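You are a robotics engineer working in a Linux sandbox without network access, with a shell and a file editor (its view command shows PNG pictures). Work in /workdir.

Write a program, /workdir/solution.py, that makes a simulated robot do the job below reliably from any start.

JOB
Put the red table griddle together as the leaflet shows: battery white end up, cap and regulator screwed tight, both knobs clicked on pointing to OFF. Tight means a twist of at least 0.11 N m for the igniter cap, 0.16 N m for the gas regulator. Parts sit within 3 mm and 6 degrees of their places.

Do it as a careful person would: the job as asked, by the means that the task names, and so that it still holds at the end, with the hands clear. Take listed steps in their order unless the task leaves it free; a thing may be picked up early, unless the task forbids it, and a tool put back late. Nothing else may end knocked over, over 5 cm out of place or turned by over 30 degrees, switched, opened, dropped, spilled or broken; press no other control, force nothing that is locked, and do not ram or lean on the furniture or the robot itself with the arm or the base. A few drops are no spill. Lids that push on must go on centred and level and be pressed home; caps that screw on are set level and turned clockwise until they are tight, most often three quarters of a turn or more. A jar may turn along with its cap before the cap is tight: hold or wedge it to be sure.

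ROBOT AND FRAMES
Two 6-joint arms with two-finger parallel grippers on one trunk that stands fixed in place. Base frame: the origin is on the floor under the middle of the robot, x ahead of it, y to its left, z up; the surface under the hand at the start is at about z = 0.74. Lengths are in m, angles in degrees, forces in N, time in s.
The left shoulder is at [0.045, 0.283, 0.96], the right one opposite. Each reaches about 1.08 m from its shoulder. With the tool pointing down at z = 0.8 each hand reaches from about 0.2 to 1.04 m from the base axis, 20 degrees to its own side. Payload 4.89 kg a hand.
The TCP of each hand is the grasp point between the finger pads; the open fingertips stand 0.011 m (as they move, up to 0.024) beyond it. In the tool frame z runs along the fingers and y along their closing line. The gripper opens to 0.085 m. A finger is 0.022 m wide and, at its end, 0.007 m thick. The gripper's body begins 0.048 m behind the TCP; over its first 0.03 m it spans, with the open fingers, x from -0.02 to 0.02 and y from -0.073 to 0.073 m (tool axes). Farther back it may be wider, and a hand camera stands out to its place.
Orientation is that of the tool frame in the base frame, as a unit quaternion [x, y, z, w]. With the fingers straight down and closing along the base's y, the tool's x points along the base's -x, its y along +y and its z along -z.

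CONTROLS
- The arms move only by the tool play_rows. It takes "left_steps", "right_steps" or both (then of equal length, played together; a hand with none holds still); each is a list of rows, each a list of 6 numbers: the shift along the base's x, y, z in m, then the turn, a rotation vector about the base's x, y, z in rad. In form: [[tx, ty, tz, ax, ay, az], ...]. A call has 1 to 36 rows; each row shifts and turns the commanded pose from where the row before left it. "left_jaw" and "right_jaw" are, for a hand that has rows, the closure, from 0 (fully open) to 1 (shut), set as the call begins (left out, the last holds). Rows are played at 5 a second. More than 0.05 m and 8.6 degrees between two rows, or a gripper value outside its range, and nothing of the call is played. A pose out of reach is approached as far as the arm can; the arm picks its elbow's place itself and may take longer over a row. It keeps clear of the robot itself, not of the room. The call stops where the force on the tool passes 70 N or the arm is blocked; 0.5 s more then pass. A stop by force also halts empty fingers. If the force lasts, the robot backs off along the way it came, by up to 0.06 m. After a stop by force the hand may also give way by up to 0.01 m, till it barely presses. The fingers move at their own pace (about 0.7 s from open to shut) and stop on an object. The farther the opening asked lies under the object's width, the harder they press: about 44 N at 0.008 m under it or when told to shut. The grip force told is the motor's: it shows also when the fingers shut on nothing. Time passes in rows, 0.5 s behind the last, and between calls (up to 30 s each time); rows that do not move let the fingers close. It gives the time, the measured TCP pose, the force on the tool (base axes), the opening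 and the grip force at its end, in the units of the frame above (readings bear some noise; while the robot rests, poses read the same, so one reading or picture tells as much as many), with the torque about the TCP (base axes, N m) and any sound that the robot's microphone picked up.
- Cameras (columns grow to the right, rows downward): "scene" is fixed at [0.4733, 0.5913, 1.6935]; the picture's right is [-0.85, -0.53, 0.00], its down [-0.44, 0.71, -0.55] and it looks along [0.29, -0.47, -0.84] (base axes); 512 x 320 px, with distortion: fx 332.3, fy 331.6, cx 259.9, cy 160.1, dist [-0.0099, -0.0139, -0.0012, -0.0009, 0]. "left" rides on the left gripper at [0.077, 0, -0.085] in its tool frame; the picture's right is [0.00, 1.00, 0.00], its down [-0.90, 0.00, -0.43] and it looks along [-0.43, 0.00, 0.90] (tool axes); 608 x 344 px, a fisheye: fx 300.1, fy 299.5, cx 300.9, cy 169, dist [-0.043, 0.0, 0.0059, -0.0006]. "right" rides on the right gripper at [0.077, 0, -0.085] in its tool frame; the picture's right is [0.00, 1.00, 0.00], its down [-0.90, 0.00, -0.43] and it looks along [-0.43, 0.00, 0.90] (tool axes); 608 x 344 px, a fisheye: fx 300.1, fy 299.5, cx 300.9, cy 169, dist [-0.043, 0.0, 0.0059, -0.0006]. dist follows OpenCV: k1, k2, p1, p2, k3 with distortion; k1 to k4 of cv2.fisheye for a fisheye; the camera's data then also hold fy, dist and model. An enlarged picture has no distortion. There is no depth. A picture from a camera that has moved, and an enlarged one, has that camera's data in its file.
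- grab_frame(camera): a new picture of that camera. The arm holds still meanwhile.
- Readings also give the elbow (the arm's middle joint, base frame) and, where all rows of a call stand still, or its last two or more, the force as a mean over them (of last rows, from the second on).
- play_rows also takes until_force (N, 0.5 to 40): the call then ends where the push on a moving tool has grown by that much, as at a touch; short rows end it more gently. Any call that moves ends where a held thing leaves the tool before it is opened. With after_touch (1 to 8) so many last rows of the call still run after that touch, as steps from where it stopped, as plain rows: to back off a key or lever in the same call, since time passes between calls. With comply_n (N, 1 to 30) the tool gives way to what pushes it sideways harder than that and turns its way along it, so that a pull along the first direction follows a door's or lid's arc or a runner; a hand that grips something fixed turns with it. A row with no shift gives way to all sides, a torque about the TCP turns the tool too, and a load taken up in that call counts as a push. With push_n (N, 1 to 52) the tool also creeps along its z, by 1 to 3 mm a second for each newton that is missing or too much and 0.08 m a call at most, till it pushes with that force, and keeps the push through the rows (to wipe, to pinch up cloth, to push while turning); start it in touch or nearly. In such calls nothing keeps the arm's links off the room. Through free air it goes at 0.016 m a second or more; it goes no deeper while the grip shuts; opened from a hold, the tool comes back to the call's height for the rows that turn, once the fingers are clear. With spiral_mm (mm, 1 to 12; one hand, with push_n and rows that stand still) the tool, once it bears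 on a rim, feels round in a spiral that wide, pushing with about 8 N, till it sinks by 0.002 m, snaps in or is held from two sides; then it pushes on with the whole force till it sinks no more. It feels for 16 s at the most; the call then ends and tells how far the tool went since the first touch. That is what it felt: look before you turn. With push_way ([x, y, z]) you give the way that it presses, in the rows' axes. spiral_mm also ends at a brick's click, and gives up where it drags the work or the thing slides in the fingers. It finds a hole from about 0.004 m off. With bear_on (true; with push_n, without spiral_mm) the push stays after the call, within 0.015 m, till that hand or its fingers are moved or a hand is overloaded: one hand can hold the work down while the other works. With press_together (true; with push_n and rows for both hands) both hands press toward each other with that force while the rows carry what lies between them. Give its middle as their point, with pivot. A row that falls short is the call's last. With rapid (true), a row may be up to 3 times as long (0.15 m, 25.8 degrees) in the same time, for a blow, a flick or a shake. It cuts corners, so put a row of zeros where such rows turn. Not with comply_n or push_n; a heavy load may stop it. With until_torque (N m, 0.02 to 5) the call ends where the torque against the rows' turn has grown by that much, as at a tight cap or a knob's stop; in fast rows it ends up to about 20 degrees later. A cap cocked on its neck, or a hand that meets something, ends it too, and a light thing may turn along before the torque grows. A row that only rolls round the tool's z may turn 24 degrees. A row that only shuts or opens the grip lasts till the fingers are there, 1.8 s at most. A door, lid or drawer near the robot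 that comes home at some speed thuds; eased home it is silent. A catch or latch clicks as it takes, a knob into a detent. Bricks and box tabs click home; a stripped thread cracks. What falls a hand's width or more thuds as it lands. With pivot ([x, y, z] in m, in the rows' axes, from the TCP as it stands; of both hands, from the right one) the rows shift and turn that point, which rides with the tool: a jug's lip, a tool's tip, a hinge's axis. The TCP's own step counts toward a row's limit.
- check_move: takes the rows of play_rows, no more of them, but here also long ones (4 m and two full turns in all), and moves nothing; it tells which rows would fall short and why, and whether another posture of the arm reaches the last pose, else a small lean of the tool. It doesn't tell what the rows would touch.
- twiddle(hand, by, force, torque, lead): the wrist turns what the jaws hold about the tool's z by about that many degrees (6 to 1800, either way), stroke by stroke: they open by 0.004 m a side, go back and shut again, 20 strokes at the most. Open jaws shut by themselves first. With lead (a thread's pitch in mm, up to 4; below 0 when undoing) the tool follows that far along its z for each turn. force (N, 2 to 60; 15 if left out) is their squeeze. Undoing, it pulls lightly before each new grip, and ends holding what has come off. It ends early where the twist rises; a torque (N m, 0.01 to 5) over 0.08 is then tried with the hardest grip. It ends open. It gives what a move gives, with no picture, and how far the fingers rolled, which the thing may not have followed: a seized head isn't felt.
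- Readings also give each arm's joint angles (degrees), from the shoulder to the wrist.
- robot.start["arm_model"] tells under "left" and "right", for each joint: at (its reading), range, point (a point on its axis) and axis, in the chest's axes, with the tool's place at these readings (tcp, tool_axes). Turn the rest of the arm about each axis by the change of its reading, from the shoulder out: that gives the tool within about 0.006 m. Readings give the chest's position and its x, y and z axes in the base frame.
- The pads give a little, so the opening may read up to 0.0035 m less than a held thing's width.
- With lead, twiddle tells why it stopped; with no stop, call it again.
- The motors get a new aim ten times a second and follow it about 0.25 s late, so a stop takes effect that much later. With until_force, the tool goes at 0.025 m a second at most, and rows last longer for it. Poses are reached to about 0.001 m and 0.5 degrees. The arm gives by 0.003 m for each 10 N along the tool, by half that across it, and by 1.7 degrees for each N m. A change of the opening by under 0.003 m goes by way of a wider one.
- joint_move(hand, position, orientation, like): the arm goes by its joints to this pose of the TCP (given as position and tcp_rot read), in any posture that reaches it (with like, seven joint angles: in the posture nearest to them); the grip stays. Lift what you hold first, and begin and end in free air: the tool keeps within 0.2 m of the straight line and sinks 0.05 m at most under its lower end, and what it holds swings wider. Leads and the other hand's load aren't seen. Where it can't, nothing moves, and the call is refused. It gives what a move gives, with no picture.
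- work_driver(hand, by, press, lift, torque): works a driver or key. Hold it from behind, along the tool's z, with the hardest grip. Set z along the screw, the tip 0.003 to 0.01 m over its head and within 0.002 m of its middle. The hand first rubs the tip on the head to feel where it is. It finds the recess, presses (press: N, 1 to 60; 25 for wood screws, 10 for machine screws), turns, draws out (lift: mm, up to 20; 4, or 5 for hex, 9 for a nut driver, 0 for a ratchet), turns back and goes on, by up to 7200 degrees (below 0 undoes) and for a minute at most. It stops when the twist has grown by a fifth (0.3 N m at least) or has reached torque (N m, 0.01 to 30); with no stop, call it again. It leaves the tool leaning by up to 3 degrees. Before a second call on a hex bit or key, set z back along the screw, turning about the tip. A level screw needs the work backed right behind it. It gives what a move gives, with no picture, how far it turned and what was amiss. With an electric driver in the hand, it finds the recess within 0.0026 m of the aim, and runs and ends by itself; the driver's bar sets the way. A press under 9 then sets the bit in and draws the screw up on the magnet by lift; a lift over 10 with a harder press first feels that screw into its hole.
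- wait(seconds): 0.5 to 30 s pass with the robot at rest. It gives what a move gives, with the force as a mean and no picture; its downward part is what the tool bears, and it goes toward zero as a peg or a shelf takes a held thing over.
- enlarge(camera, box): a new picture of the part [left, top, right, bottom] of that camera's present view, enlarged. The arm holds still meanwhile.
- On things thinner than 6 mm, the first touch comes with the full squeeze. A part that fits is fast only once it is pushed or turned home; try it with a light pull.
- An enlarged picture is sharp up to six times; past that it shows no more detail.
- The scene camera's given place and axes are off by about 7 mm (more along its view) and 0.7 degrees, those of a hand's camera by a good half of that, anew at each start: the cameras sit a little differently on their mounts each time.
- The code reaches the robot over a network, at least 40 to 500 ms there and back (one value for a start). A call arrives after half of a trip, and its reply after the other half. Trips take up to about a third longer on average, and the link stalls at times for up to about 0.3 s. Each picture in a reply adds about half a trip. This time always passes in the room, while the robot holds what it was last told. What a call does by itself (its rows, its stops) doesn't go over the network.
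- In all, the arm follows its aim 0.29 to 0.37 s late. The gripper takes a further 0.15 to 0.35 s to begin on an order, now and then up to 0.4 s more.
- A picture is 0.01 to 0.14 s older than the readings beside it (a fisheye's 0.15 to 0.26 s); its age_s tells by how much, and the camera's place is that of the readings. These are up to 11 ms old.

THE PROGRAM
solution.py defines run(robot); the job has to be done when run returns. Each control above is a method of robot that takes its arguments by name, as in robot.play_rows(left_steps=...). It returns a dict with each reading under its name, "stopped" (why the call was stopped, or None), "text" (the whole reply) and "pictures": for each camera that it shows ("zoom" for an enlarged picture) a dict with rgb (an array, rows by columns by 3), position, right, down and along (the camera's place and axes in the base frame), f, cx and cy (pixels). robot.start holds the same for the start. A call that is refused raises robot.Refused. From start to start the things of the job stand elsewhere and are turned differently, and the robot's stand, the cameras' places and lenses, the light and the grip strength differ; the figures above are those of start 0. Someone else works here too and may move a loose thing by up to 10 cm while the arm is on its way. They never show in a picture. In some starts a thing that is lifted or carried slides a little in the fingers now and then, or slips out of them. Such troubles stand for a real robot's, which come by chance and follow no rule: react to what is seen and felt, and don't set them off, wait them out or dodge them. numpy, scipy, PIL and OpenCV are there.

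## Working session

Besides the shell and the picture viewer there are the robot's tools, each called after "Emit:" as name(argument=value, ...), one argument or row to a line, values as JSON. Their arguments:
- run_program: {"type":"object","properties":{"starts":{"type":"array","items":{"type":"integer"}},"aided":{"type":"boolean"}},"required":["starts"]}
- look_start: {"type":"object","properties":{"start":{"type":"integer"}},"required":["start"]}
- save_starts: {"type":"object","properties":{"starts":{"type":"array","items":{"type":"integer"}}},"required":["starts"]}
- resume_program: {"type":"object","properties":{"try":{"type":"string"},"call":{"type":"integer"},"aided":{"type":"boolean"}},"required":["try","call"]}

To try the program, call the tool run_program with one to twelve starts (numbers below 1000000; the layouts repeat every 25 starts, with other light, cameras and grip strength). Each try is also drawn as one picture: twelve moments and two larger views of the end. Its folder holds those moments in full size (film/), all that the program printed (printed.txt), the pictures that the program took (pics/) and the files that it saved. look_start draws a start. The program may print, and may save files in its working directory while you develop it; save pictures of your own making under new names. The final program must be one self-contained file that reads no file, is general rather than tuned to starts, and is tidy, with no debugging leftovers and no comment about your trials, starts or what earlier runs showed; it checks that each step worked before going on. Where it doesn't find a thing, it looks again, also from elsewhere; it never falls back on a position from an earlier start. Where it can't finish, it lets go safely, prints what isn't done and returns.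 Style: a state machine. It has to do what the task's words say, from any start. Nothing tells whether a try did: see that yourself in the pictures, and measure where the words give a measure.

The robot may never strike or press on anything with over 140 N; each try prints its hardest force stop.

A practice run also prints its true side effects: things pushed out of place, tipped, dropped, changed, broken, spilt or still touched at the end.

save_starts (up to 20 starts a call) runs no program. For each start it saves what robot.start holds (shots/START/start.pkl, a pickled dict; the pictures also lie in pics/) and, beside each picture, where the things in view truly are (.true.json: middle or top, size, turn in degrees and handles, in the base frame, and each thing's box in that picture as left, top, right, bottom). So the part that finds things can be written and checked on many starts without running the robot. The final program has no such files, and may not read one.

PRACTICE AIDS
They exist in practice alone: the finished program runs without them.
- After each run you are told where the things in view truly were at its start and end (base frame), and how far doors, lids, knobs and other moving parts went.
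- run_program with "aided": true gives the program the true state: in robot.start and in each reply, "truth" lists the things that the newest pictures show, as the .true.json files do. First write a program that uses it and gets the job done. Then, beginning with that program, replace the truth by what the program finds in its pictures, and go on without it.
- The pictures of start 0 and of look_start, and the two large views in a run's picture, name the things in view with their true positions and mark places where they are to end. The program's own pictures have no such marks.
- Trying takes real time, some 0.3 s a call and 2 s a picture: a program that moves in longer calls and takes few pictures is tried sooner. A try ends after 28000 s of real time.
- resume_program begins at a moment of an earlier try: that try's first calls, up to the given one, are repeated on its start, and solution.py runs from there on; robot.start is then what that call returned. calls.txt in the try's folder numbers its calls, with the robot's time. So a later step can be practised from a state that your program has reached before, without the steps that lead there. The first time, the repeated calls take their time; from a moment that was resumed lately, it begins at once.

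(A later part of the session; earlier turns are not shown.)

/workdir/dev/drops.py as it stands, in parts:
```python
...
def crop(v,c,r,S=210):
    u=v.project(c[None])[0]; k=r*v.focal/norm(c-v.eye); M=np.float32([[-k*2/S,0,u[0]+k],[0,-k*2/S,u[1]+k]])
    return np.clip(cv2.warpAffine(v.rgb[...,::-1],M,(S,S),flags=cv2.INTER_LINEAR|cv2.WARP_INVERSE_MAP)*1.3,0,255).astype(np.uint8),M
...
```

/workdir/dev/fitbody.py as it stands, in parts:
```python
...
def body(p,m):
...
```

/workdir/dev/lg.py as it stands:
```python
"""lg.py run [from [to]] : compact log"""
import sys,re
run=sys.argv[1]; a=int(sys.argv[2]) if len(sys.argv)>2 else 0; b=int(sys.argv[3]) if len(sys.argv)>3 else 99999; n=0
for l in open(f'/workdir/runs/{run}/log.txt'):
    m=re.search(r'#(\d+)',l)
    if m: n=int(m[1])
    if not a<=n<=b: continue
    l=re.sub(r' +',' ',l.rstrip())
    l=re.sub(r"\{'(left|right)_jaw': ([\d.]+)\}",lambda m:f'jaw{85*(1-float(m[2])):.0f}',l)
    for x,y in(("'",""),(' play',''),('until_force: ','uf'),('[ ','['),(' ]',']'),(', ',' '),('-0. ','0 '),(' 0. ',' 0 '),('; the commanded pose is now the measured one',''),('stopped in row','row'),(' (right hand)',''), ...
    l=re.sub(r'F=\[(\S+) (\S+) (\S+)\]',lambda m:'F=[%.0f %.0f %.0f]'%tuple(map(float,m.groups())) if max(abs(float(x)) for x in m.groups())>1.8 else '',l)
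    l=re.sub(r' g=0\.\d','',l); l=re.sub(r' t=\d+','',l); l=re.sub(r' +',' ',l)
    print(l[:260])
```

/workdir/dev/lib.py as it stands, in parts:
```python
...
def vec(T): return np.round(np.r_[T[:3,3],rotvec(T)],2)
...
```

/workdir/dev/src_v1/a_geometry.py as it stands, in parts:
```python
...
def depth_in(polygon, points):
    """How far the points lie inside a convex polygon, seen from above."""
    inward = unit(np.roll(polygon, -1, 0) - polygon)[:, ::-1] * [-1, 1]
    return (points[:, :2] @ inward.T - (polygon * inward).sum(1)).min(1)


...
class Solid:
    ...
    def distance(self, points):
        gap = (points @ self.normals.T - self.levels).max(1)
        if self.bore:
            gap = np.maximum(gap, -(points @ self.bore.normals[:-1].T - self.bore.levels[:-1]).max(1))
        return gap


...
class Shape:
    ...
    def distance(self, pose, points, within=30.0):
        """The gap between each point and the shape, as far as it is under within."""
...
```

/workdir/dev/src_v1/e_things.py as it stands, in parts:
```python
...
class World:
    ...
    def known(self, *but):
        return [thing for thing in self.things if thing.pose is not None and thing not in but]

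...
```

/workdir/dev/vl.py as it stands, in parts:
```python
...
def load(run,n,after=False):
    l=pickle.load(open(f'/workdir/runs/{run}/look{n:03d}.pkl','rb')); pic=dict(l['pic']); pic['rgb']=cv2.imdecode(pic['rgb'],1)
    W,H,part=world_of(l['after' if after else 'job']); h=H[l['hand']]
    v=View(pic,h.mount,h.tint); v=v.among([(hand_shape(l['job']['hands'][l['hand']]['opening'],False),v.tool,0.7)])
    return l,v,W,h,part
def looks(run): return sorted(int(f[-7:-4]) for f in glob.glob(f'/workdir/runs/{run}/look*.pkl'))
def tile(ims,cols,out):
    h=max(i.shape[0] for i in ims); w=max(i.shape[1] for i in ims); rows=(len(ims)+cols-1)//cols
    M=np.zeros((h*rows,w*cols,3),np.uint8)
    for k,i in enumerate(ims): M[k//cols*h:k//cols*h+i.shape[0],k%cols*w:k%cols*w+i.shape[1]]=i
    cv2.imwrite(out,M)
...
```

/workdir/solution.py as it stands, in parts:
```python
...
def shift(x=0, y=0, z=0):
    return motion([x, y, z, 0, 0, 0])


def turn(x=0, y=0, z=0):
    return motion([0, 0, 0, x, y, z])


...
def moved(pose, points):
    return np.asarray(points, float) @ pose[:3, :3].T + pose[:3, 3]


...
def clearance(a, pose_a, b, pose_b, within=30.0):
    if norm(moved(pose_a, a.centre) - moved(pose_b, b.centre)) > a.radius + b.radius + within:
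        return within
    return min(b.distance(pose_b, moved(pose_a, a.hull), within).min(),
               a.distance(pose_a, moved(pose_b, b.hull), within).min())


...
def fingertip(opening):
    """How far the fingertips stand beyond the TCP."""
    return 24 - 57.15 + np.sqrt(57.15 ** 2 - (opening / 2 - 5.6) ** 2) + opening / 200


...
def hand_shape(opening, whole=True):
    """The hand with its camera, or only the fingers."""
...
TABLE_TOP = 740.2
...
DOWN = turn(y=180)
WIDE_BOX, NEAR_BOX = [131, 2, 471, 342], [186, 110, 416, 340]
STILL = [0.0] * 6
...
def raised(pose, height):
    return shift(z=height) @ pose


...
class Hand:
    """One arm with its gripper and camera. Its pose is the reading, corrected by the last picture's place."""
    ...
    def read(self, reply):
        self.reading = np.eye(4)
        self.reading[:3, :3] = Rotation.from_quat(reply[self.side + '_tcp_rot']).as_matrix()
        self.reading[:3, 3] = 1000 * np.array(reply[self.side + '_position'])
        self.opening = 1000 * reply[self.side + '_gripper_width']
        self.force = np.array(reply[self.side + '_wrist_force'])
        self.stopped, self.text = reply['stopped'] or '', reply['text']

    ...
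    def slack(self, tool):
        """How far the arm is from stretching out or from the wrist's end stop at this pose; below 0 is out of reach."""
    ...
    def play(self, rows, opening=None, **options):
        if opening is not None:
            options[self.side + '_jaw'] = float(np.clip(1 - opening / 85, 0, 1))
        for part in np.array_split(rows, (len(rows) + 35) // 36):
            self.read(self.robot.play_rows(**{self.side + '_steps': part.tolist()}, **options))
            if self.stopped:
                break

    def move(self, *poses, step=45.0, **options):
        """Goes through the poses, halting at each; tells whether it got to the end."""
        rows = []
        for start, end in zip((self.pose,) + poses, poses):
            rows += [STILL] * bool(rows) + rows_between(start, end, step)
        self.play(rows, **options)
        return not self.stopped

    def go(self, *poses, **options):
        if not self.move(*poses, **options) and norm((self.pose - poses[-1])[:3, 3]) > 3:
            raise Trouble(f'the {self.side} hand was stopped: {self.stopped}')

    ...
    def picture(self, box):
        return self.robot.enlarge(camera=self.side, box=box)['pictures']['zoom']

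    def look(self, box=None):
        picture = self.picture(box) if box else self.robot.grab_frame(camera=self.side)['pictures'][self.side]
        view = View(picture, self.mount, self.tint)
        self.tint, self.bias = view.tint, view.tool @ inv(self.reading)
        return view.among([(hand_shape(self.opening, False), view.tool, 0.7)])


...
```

View /workdir/start0/pics/000_scene.png

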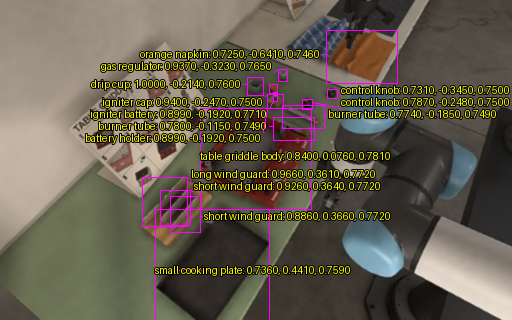

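View /workdir/pics/va.png

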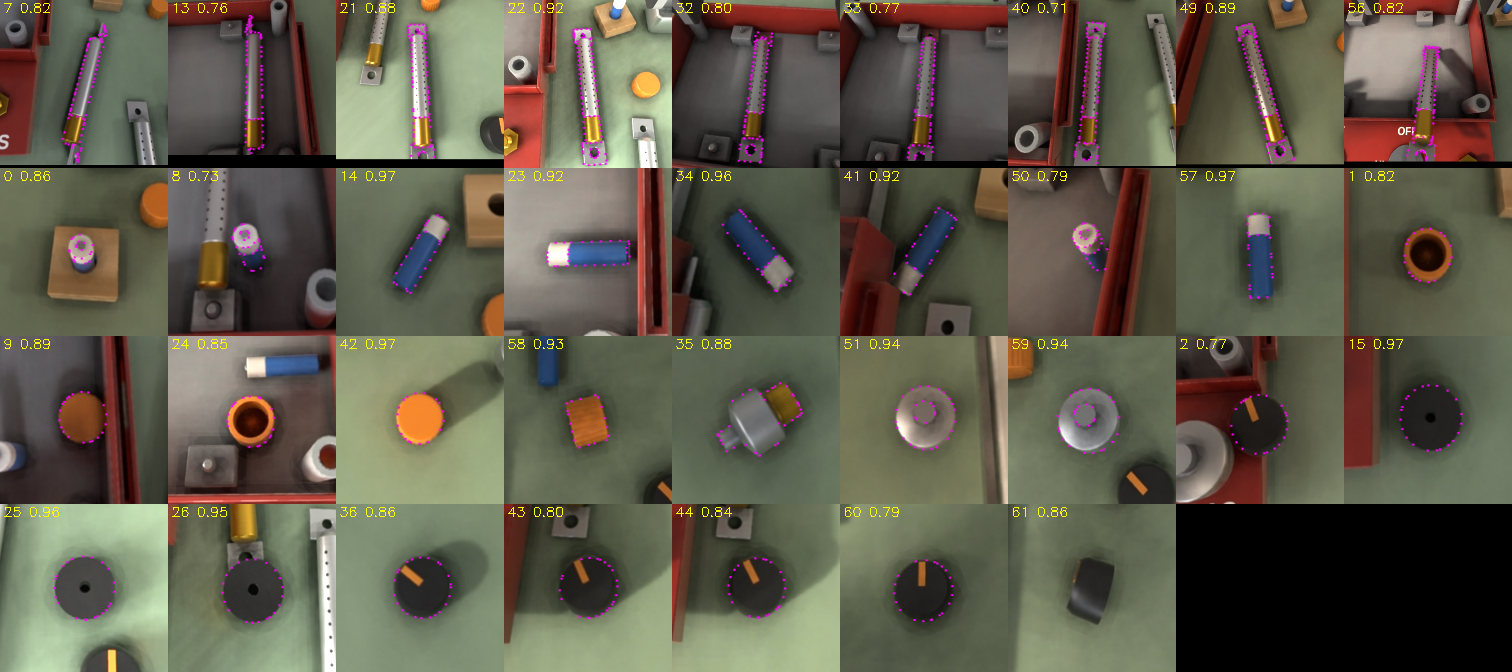

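View /workdir/pics/vb.png

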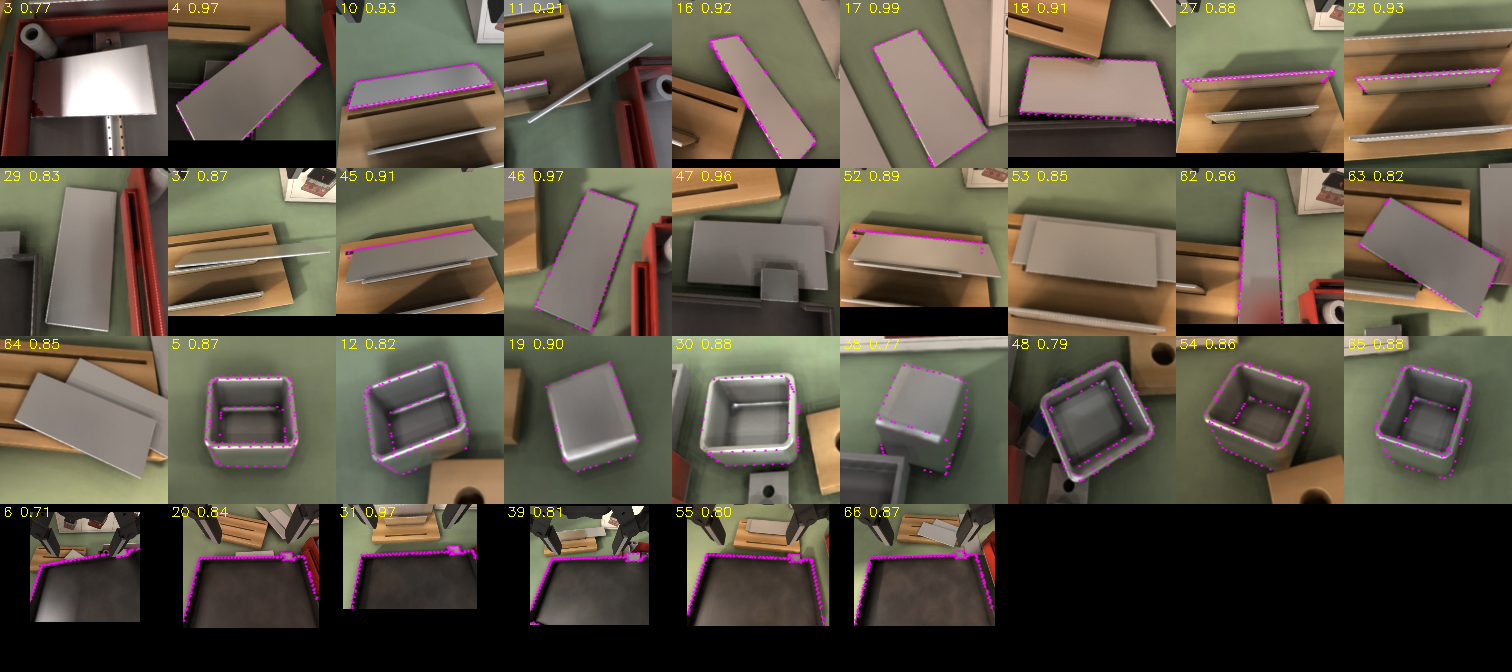

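```bash
cd /workdir/dev
cat > x1.py <<'E'

def run(robot):
    np.set_printoptions(suppress=True, precision=1)
    L, R = Hand(robot, 'left'), Hand(robot, 'right')
    spot = np.array([650, -130, TABLE_TOP])
    R.go(shift(*spot) @ shift(z=200) @ DOWN, opening=20)
    for w, tilt, roll in ((20, 0, 0), (20, 23, 0), (20, 45, 0), (20, -45, 0), (58, 0, 0), (20, 0, 20)):
        T = shift(*spot) @ turn(z=-60 if tilt < 0 else 60 if tilt else 0) @ DOWN @ turn(x=roll) @ turn(y=tilt) @ shift(z=-fingertip(w))
        if tilt: T = shift(*spot) @ turn(z=0 if tilt > 0 else -90) @ DOWN @ turn(y=tilt) @ shift(z=-fingertip(w))
        R.go(raised(T, 120), opening=w); R.go(raised(T, 18))
        R.move(raised(T, -5), step=2, until_force=3); R.play([STILL] * 2)
        tip = moved(R.pose, [0, 0, fingertip(R.opening)])
        print(w, tilt, roll, 'open', round(R.opening, 1), 'tip centre over table', round(tip[2] - TABLE_TOP, 1), 'box corner', round(moved(R.pose, hand_shape(round(R.opening), False).solids[0].high)[:, 2].min() - TABLE_TOP, 1), round(moved(R.pose, hand_shape(round(R.opening), False).solids[4].high)[:, 2].min() - TABLE_TOP, 1), R.force, R.stopped)
        R.go(raised(R.pose, 120))
    R.go(R.home)
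    P = np.array([620, 0, TABLE_TOP + 230])
    for lean in (45, 60):
        TL = shift(*P) @ shift(x=22) @ turn(x=-lean) @ DOWN @ shift(z=-fingertip(52) + 3)
        TR = shift(*P) @ shift(x=-22) @ turn(x=lean) @ DOWN @ shift(z=-fingertip(3) - 20)
        L.go(raised(TL, 30), TL, opening=52); print('L', lean, np.round((L.pose - TL)[:3, 3], 1), L.text.split('\n')[-3:], L.slack(TL))
        R.go(TR @ shift(z=-100), opening=23); ok = R.move(TR, step=10)
        print('R', lean, ok, np.round((R.pose - TR)[:3, 3], 1), R.stopped, R.force, R.slack(TR), 'gap', clearance(hand_shape(52), TL, hand_shape(23), TR))
        print([l for l in R.text.split('\n') if 'joint' in l])
        robot.grab_frame(camera='scene'); R.picture(WIDE_BOX)
        R.go(TR @ shift(z=-100), R.home); L.go(L.home)
E
cat src/a_*.py src/b_*.py src/c_*.py src/d_*.py x1.py > ../solution.py; python - <<'E'
import pickle,json
for t in json.load(open('/workdir/shots/0/pics/000_scene.true.json')) if False else []: print(t)
E
ls ../shots/0 ../shots/0/pics
```

```text
../shots/0:
pics
start.pkl

../shots/0/pics:
000_left.json
000_left.png
000_left.true.json
000_right.json
000_right.png
000_right.true.json
000_scene.json
000_scene.png
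000_scene.true.json
```

```bash
cd /workdir/dev; python - <<'E'
from vl import *
for run in sorted(glob.glob('/workdir/runs/01[5-7]_start*')):
    run=run.split('/')[-1]
    try: l,v,W,h,p=load(run,looks(run)[4],True)
    except Exception as e: print(run,e); continue
    if W.body.pose is None: continue
    spot=np.array([[650,-130,741.],[650,-130,760]])
    print(run,min(t.shape.distance(t.pose,spot,200).min() for t in W.known()).round(), depth_in(W.table,spot)[0].round(), W.table[:,0].min().round(), W.table[:,0].max().round(), W.table[:,1].min().round(), W.table[:,1].max().round(), vec(W.body.pose)[[0,1,5]], 'truth' if l['truth'] else '')
E
```

```text
015_start0 44.0 65.0 555.0 1279.0 -401.0 766.0 [851.86  75.68   3.12] truth
015_start1 27.0 58.0 591.0 1278.0 -402.0 773.0 [867.04  88.47  -1.75] truth
015_start2 33.0 59.0 591.0 1280.0 -403.0 780.0 [887.9   82.52   1.53] truth
015_start3 7.0 58.0 591.0 1275.0 -403.0 781.0 [871.25 101.99   2.8 ] truth
016_start0 44.0 66.0 554.0 1279.0 -401.0 766.0 [851.97  76.1    3.12] truth
016_start1 27.0 69.0 549.0 1278.0 -401.0 774.0 [866.71  88.7   -1.79] truth
016_start2 32.0 61.0 589.0 1280.0 -402.0 780.0 [887.74  82.76   1.52] truth
016_start3 8.0 59.0 591.0 1275.0 -404.0 781.0 [870.36 102.27   2.8 ] truth
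016_start4 41.0 58.0 592.0 1277.0 -404.0 769.0 [789.96  78.49   3.05] truth
016_start5 29.0 61.0 589.0 1277.0 -402.0 785.0 [811.56  90.28  -0.83] truth
016_start6 21.0 59.0 580.0 1277.0 -401.0 772.0 [893.89  76.38   0.83] truth
016_start7 3.0 59.0 591.0 1280.0 -400.0 776.0 [823.45  91.04  -0.82] truth
017_start25 41.0 61.0 589.0 1276.0 -399.0 771.0 [851.96  74.88   3.21] truth
017_start27 33.0 57.0 593.0 1281.0 -403.0 773.0 [887.79  80.07   1.45] truth
017_start29 42.0 57.0 592.0 1278.0 -402.0 790.0 [789.7   78.49   3.2 ] truth
017_start31 23.0 66.0 558.0 1280.0 -401.0 772.0 [894.86  76.5    0.82] truth
017_start33 23.0 68.0 546.0 1274.0 -402.0 772.0 [802.4   77.45  -6.35] truth
017_start34 46.0 68.0 546.0 1278.0 -403.0 779.0 [810.72 101.52  -1.99] truth
017_start35 38.0 66.0 551.0 1281.0 -402.0 762.0 [880.38  80.14  -7.42] truth
017_start36 1.0 67.0 555.0 1281.0 -399.0 774.0 [823.71  80.69  -0.96] truth
```

```bash
cd /workdir/dev; sed -i 's/np.array(\[650, -130, TABLE_TOP\])/np.array([630, -200, TABLE_TOP])/; s/ (20, -45, 0),/ (20, -23, 0),/; s/turn(z=0 if tilt > 0 else -90)/turn(z=0)/' x1.py; cat src/a_*.py src/b_*.py src/c_*.py src/d_*.py x1.py > ../solution.py; sed -i 's/    def look(self, box=None):/    def look(self, box=WIDE_BOX):/' ../solution.py; python -c "compile(open('../solution.py').read(),'s','exec')"
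```

```text
(no output)
```

Emit:
run_program(
  starts=[0],
  aided=true,
)

```text
start 0: the program ran to its end; ended at 96 s after 46 calls; force stops 0; side effects: none; picture: runs/018_start0/film.png
truly, at the start (base frame, m): table griddle body middle [0.84, 0.076, 0.781], turned -87.0 degrees; burner tube middle [0.78, -0.115, 0.749], turned -90.0 degrees; burner tube middle [0.774, -0.185, 0.749], turned -92.0 degrees; igniter battery middle [0.899, -0.192, 0.771], turned -94.0 degrees; short wind guard middle [0.886, 0.366, 0.772], turned -93.0 degrees; short wind guard middle [0.926, 0.364, 0.772], turned -93.0 degrees; long wind guard middle [0.966, 0.361, 0.772], turned -93.0 degrees; drip cup middle [1.0, -0.214, 0.76], turned -90.0 degrees; small cooking plate middle [0.736, 0.441, 0.759], turned -93.0 degrees; control knob middle [0.787, -0.248, 0.75], turned -86.0 degrees; control knob middle [0.731, -0.345, 0.75], turned -88.0 degrees; igniter cap middle [0.94, -0.247, 0.75], turned -98.0 degrees; gas regulator middle [0.937, -0.323, 0.765], turned -85.0 degrees; battery holder middle [0.899, -0.192, 0.75], turned -94.0 degrees; orange napkin middle [0.725, -0.641, 0.746]
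truly, at the end (base frame, m): table griddle body middle [0.84, 0.076, 0.781], turned -87.0 degrees; burner tube middle [0.78, -0.115, 0.749], turned -90.0 degrees; burner tube middle [0.774, -0.185, 0.749], turned -92.0 degrees; igniter battery middle [0.899, -0.192, 0.771], turned -94.0 degrees; short wind guard middle [0.886, 0.366, 0.772], turned -93.0 degrees; short wind guard middle [0.926, 0.364, 0.772], turned -93.0 degrees; long wind guard middle [0.966, 0.361, 0.772], turned -93.0 degrees; drip cup middle [1.0, -0.214, 0.76], turned -90.0 degrees; small cooking plate middle [0.736, 0.441, 0.759], turned -93.0 degrees; control knob middle [0.787, -0.248, 0.75], turned -86.0 degrees; control knob middle [0.731, -0.345, 0.75], turned -88.0 degrees; igniter cap middle [0.94, -0.247, 0.75], turned -98.0 degrees; gas regulator middle [0.937, -0.323, 0.765], turned -85.0 degrees; orange napkin middle [0.725, -0.641, 0.746]; guard block middle [0.926, 0.364, 0.75], turned -93.0 degrees
20 0 0 open 19.8 tip centre over table -0.1 box corner -0.2 -0.1 [-0.4  0.7  0.4] 
20 23 0 open 19.8 tip centre over table 4.4 box corner 0.2 0.1 [0.7 0.7 0.7] 
20 45 0 open 19.8 tip centre over table 7.7 box corner -0.0 -0.1 [-0.8 -0.3  0.8] 
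20 -23 0 open 19.8 tip centre over table 4.2 box corner -0.1 0.0 [0.1 0.2 0.1] 
58 0 0 open 57.8 tip centre over table -0.2 box corner -0.3 -0.1 [-0.3 -0.4  0.5] 
20 0 20 open 20.1 tip centre over table 5.0 box corner -0.8 8.3 [-0.4 -0.1  0.7] 
L 45 [-2.1  0.1 -1.9] ["left joints allow a turn about the tool's z of: [190.0, -160.0]", 'chest position: [0.0001, 0.0001, 0.9599]', 'chest axes: [[1.0, 0.0, 0.0], [0.0, 1.0, 0.0], [0.0, 0.0, 1.0]]'] 263.41917315345495
R 45 True [ 1.2 -0.1 -2.5]  [0.  0.5 0.1] 301.89996943581855 gap 8.143390171228964
['left_joint angles: [9.8, 25.3, 0.0, 96.9, 131.7, 45.8, 13.7]', 'right_joint angles: [8.6, 18.5, 0.0, 103.5, 130.4, 45.4, 12.0]', "right joints allow a turn about the tool's z of: [160.0, -180.0]"]
L 60 [ 1.4 -0.1 -0.5] ["left joints allow a turn about the tool's z of: [180.0, -160.0]", 'chest position: [0.0002, 0.0001, 0.9599]', 'chest axes: [[1.0, -0.0001, -0.0001], [0.0001, 1.0, 0.0], [0.0001, 0.0, 1.0]]'] 292.774111523525
R 60 True [ 0.9  1.  -1.8]  [-0.6 -0.2 -0.8] 311.85350015959966 gap 21.029795047489486
['left_joint angles: [6.0, 28.3, 0.0, 101.7, 140.4, 30.8, 11.9]', 'right_joint angles: [4.1, 21.4, 0.0, 109.7, 138.4, 30.1, 8.6]', "right joints allow a turn about the tool's z of: [160.0, -180.0]"]
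```

```bash
cd /workdir/dev
python lg.py 016_start4 | sed -n '/^SEAT.*igniter cap/,/^CHOOSE/p;' | head -30; grep -h twid ../runs/016_start*/log.txt | sed 's/.*g=[0-9.]* //' | sort | uniq -c | sort -rn | head -30; python lg.py 016_start4 | sed -n '/^SEAT.*knob/,/^CHOOSE/p;' | head -22
```

```text
SEAT #75 igniter cap
 #76 r n=1 p=[652.1 181.3 851.2] w=27.3 g=19.7
 #77 r n=3 {uf6} p=[651.9 181. 835.7] w=27.3 g=20.1
 #78 r n=1 p=[652.1 181.9 837.] w=27.3 g=19.3
 #79 r n=1 p=[651.2 182.1 836.9] w=27.3 g=19.7
 #80 r n=10 {uf4} p=[651.5 181.7 821.4] w=27.3 g=19.8 ["row 10: the force on the tool changed by as much as was asked; the commanded pose now lies on the rows line as far along as "]
RELEASE #80 igniter cap
SCREW #80 igniter cap
 #81 r n=1 jaw38 p=[650.8 182.9 821.7] w=37.4
 #82 r n=1 p=[652.2 181.6 819.9] w=37.4
 #83 r twid n=0 {by: 1080 torque: 0.22 lead: 2} p=[652.1 181.8 815.9] w=41.4 [fingers rolled: 1030.0 strokes: 7]
 #84 r twid n=0 {by: 1080 torque: 0.22 lead: 2} p=[652.1 182.2 816.2] w=41.4 [fingers rolled: 79.0 strokes: 3 stopped: the twist at the wrist rose to the torque asked for]
 #85 r n=1 jaw37 p=[652.1 182.2 816.1] w=37.5
 #86 r n=2 p=[652.5 181.4 837.9] w=37.5
 #87 r n=1 jaw60 p=[652.7 182.1 866.] w=60.5
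CHECK #87 igniter cap
 #88 look r
 fit body sup=0.93 d=[-0.6 0.2 0.1 0 0. -0.] at [790.9 78.3 739.7 0 0.1 3.1]
 fit igniter cap sup=1.00 d=[0.1 -0.1 1.1 0 -0.2 0.] at [652.5 181. 789. 0 -0.1 3.1]
CHOOSE #88 igniter cap
      7 ['fingers rolled: 1030.0', 'strokes: 7']
      5 ['fingers rolled: 1050.0', 'strokes: 7']
      4 ['fingers rolled: 1040.0', 'strokes: 7']
      3 ['fingers rolled: 79.0', 'strokes: 3', 'stopped: the twist at the wrist rose to the torque asked for']
      2 ['fingers rolled: 62.0', 'strokes: 3', 'stopped: the twist at the wrist rose to the torque asked for']
      2 ['fingers rolled: 61.0', 'strokes: 3', 'stopped: the twist at the wrist rose to the torque asked for']
      1 ['fingers rolled: 81.0', 'strokes: 3', 'stopped: the twist at the wrist rose to the torque asked for']
      1 ['fingers rolled: 388.0', 'strokes: 5', 'stopped: the twist at the wrist rose to the torque asked for']
      1 ['fingers rolled: 386.0', 'strokes: 5', 'stopped: the twist at the wrist rose to the torque asked for']
      1 ['fingers rolled: 384.0', 'strokes: 5', 'stopped: the twist at the wrist rose to the torque asked for']
      1 ['fingers rolled: 383.0', 'strokes: 6', 'stopped: the twist at the wrist rose to the torque asked for']
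      1 ['fingers rolled: 382.0', 'strokes: 5', 'stopped: the twist at the wrist rose to the torque asked for']
      1 ['fingers rolled: 381.0', 'strokes: 6', 'stopped: the twist at the wrist rose to the torque asked for']
      1 ['fingers rolled: 381.0', 'strokes: 5', 'stopped: the twist at the wrist rose to the torque asked for']
      1 ['fingers rolled: 380.0', 'strokes: 6', 'stopped: the twist at the wrist rose to the torque asked for']
SEAT #115 knob
 #116 r n=1 p=[654.6 115.3 878.3] w=34.3 g=19.5
 #117 r n=10 {uf6} p=[653.8 115.8 828.8] w=34.3 g=19.3
 #118 r n=1 p=[654.6 115.5 828.7] w=34.3 g=19.7
 #119 r n=9 {uf4} p=[655. 115.4 825.2] w=34.3 g=20.1 ["row 5: the force on the tool changed by as much as was asked; the commanded pose now lies on the rows line as far along as t"]
 #120 r n=4 {push_n: 25 spiral_mm: 3 } p=[654.1 115.2 814.5] F=[1 0 2] w=34.3 g=19.3 [the right tool went since the first touch: [-0.0003 0.0001 -0.0007] heard: snap row 4: it sank and bears again or is held from two sides]
CLICK #120 knob
 #121 r n=10 {push_n: 25 } p=[655. 115.4 810.9] F=[-5 -4 23] w=34.3 g=19.8 [heard: pop]
RELEASE #121 knob
 #122 r n=1 jaw45 p=[655. 115.3 811.] w=44.8
 #123 r n=3 p=[654.9 115.5 826.8] w=44.8
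 #124 r n=1 jaw60 p=[654.1 115.7 854.] w=59.6
CHECK #124 knob
 #125 look r
 fit body sup=0.90 d=[0.2 -0.2 -0.1 0 0 0.] at [791.1 78.3 739.5 0 0.1 3.]
 fit knob sup=0.80 d=[0 0 0.6 -0.1 0.1 0.1] at [656.1 114.3 788.3 -0.1 0.2 3.1]
CHOOSE #125 knob
SEAT #133 knob
 #134 r n=1 p=[660.3 28.5 878.9] w=35.0 g=19.7
 #135 r n=10 {uf6} p=[661.2 29.5 828.9] w=35.0 g=20.0
 #136 r n=1 p=[658.5 28.8 829.1] w=35.0 g=19.5
 #137 r n=1 p=[658.7 29.5 828.8] w=35.0 g=20.0
```

```bash
cd /workdir/dev; cat > t9.py <<'E'
from drops import *
C=pickle.load(open('drops.pkl','rb')); ims=[]
PAL=np.uint8([[80,160,80],[200,200,200],[0,0,255],[0,140,255],[0,220,220],[80,130,180],[255,80,0],[30,30,30]])
for i in (1,24,58,42,36,60,15,3):
    c=C[i]; l,v,W,h,p=load(c['run'],c['looks'][-2]); r=max(30,p.shape.radius*1.25)
    im,M=crop(v,c['truth'][:3],r,180); ims.append(im)
    ims.append(cv2.warpAffine(PAL[v.labels],M,(180,180),flags=cv2.INTER_NEAREST|cv2.WARP_INVERSE_MAP))
tile(ims,8,'/workdir/pics/v.png')
E
python t9.py
```

```text
(no output)
```

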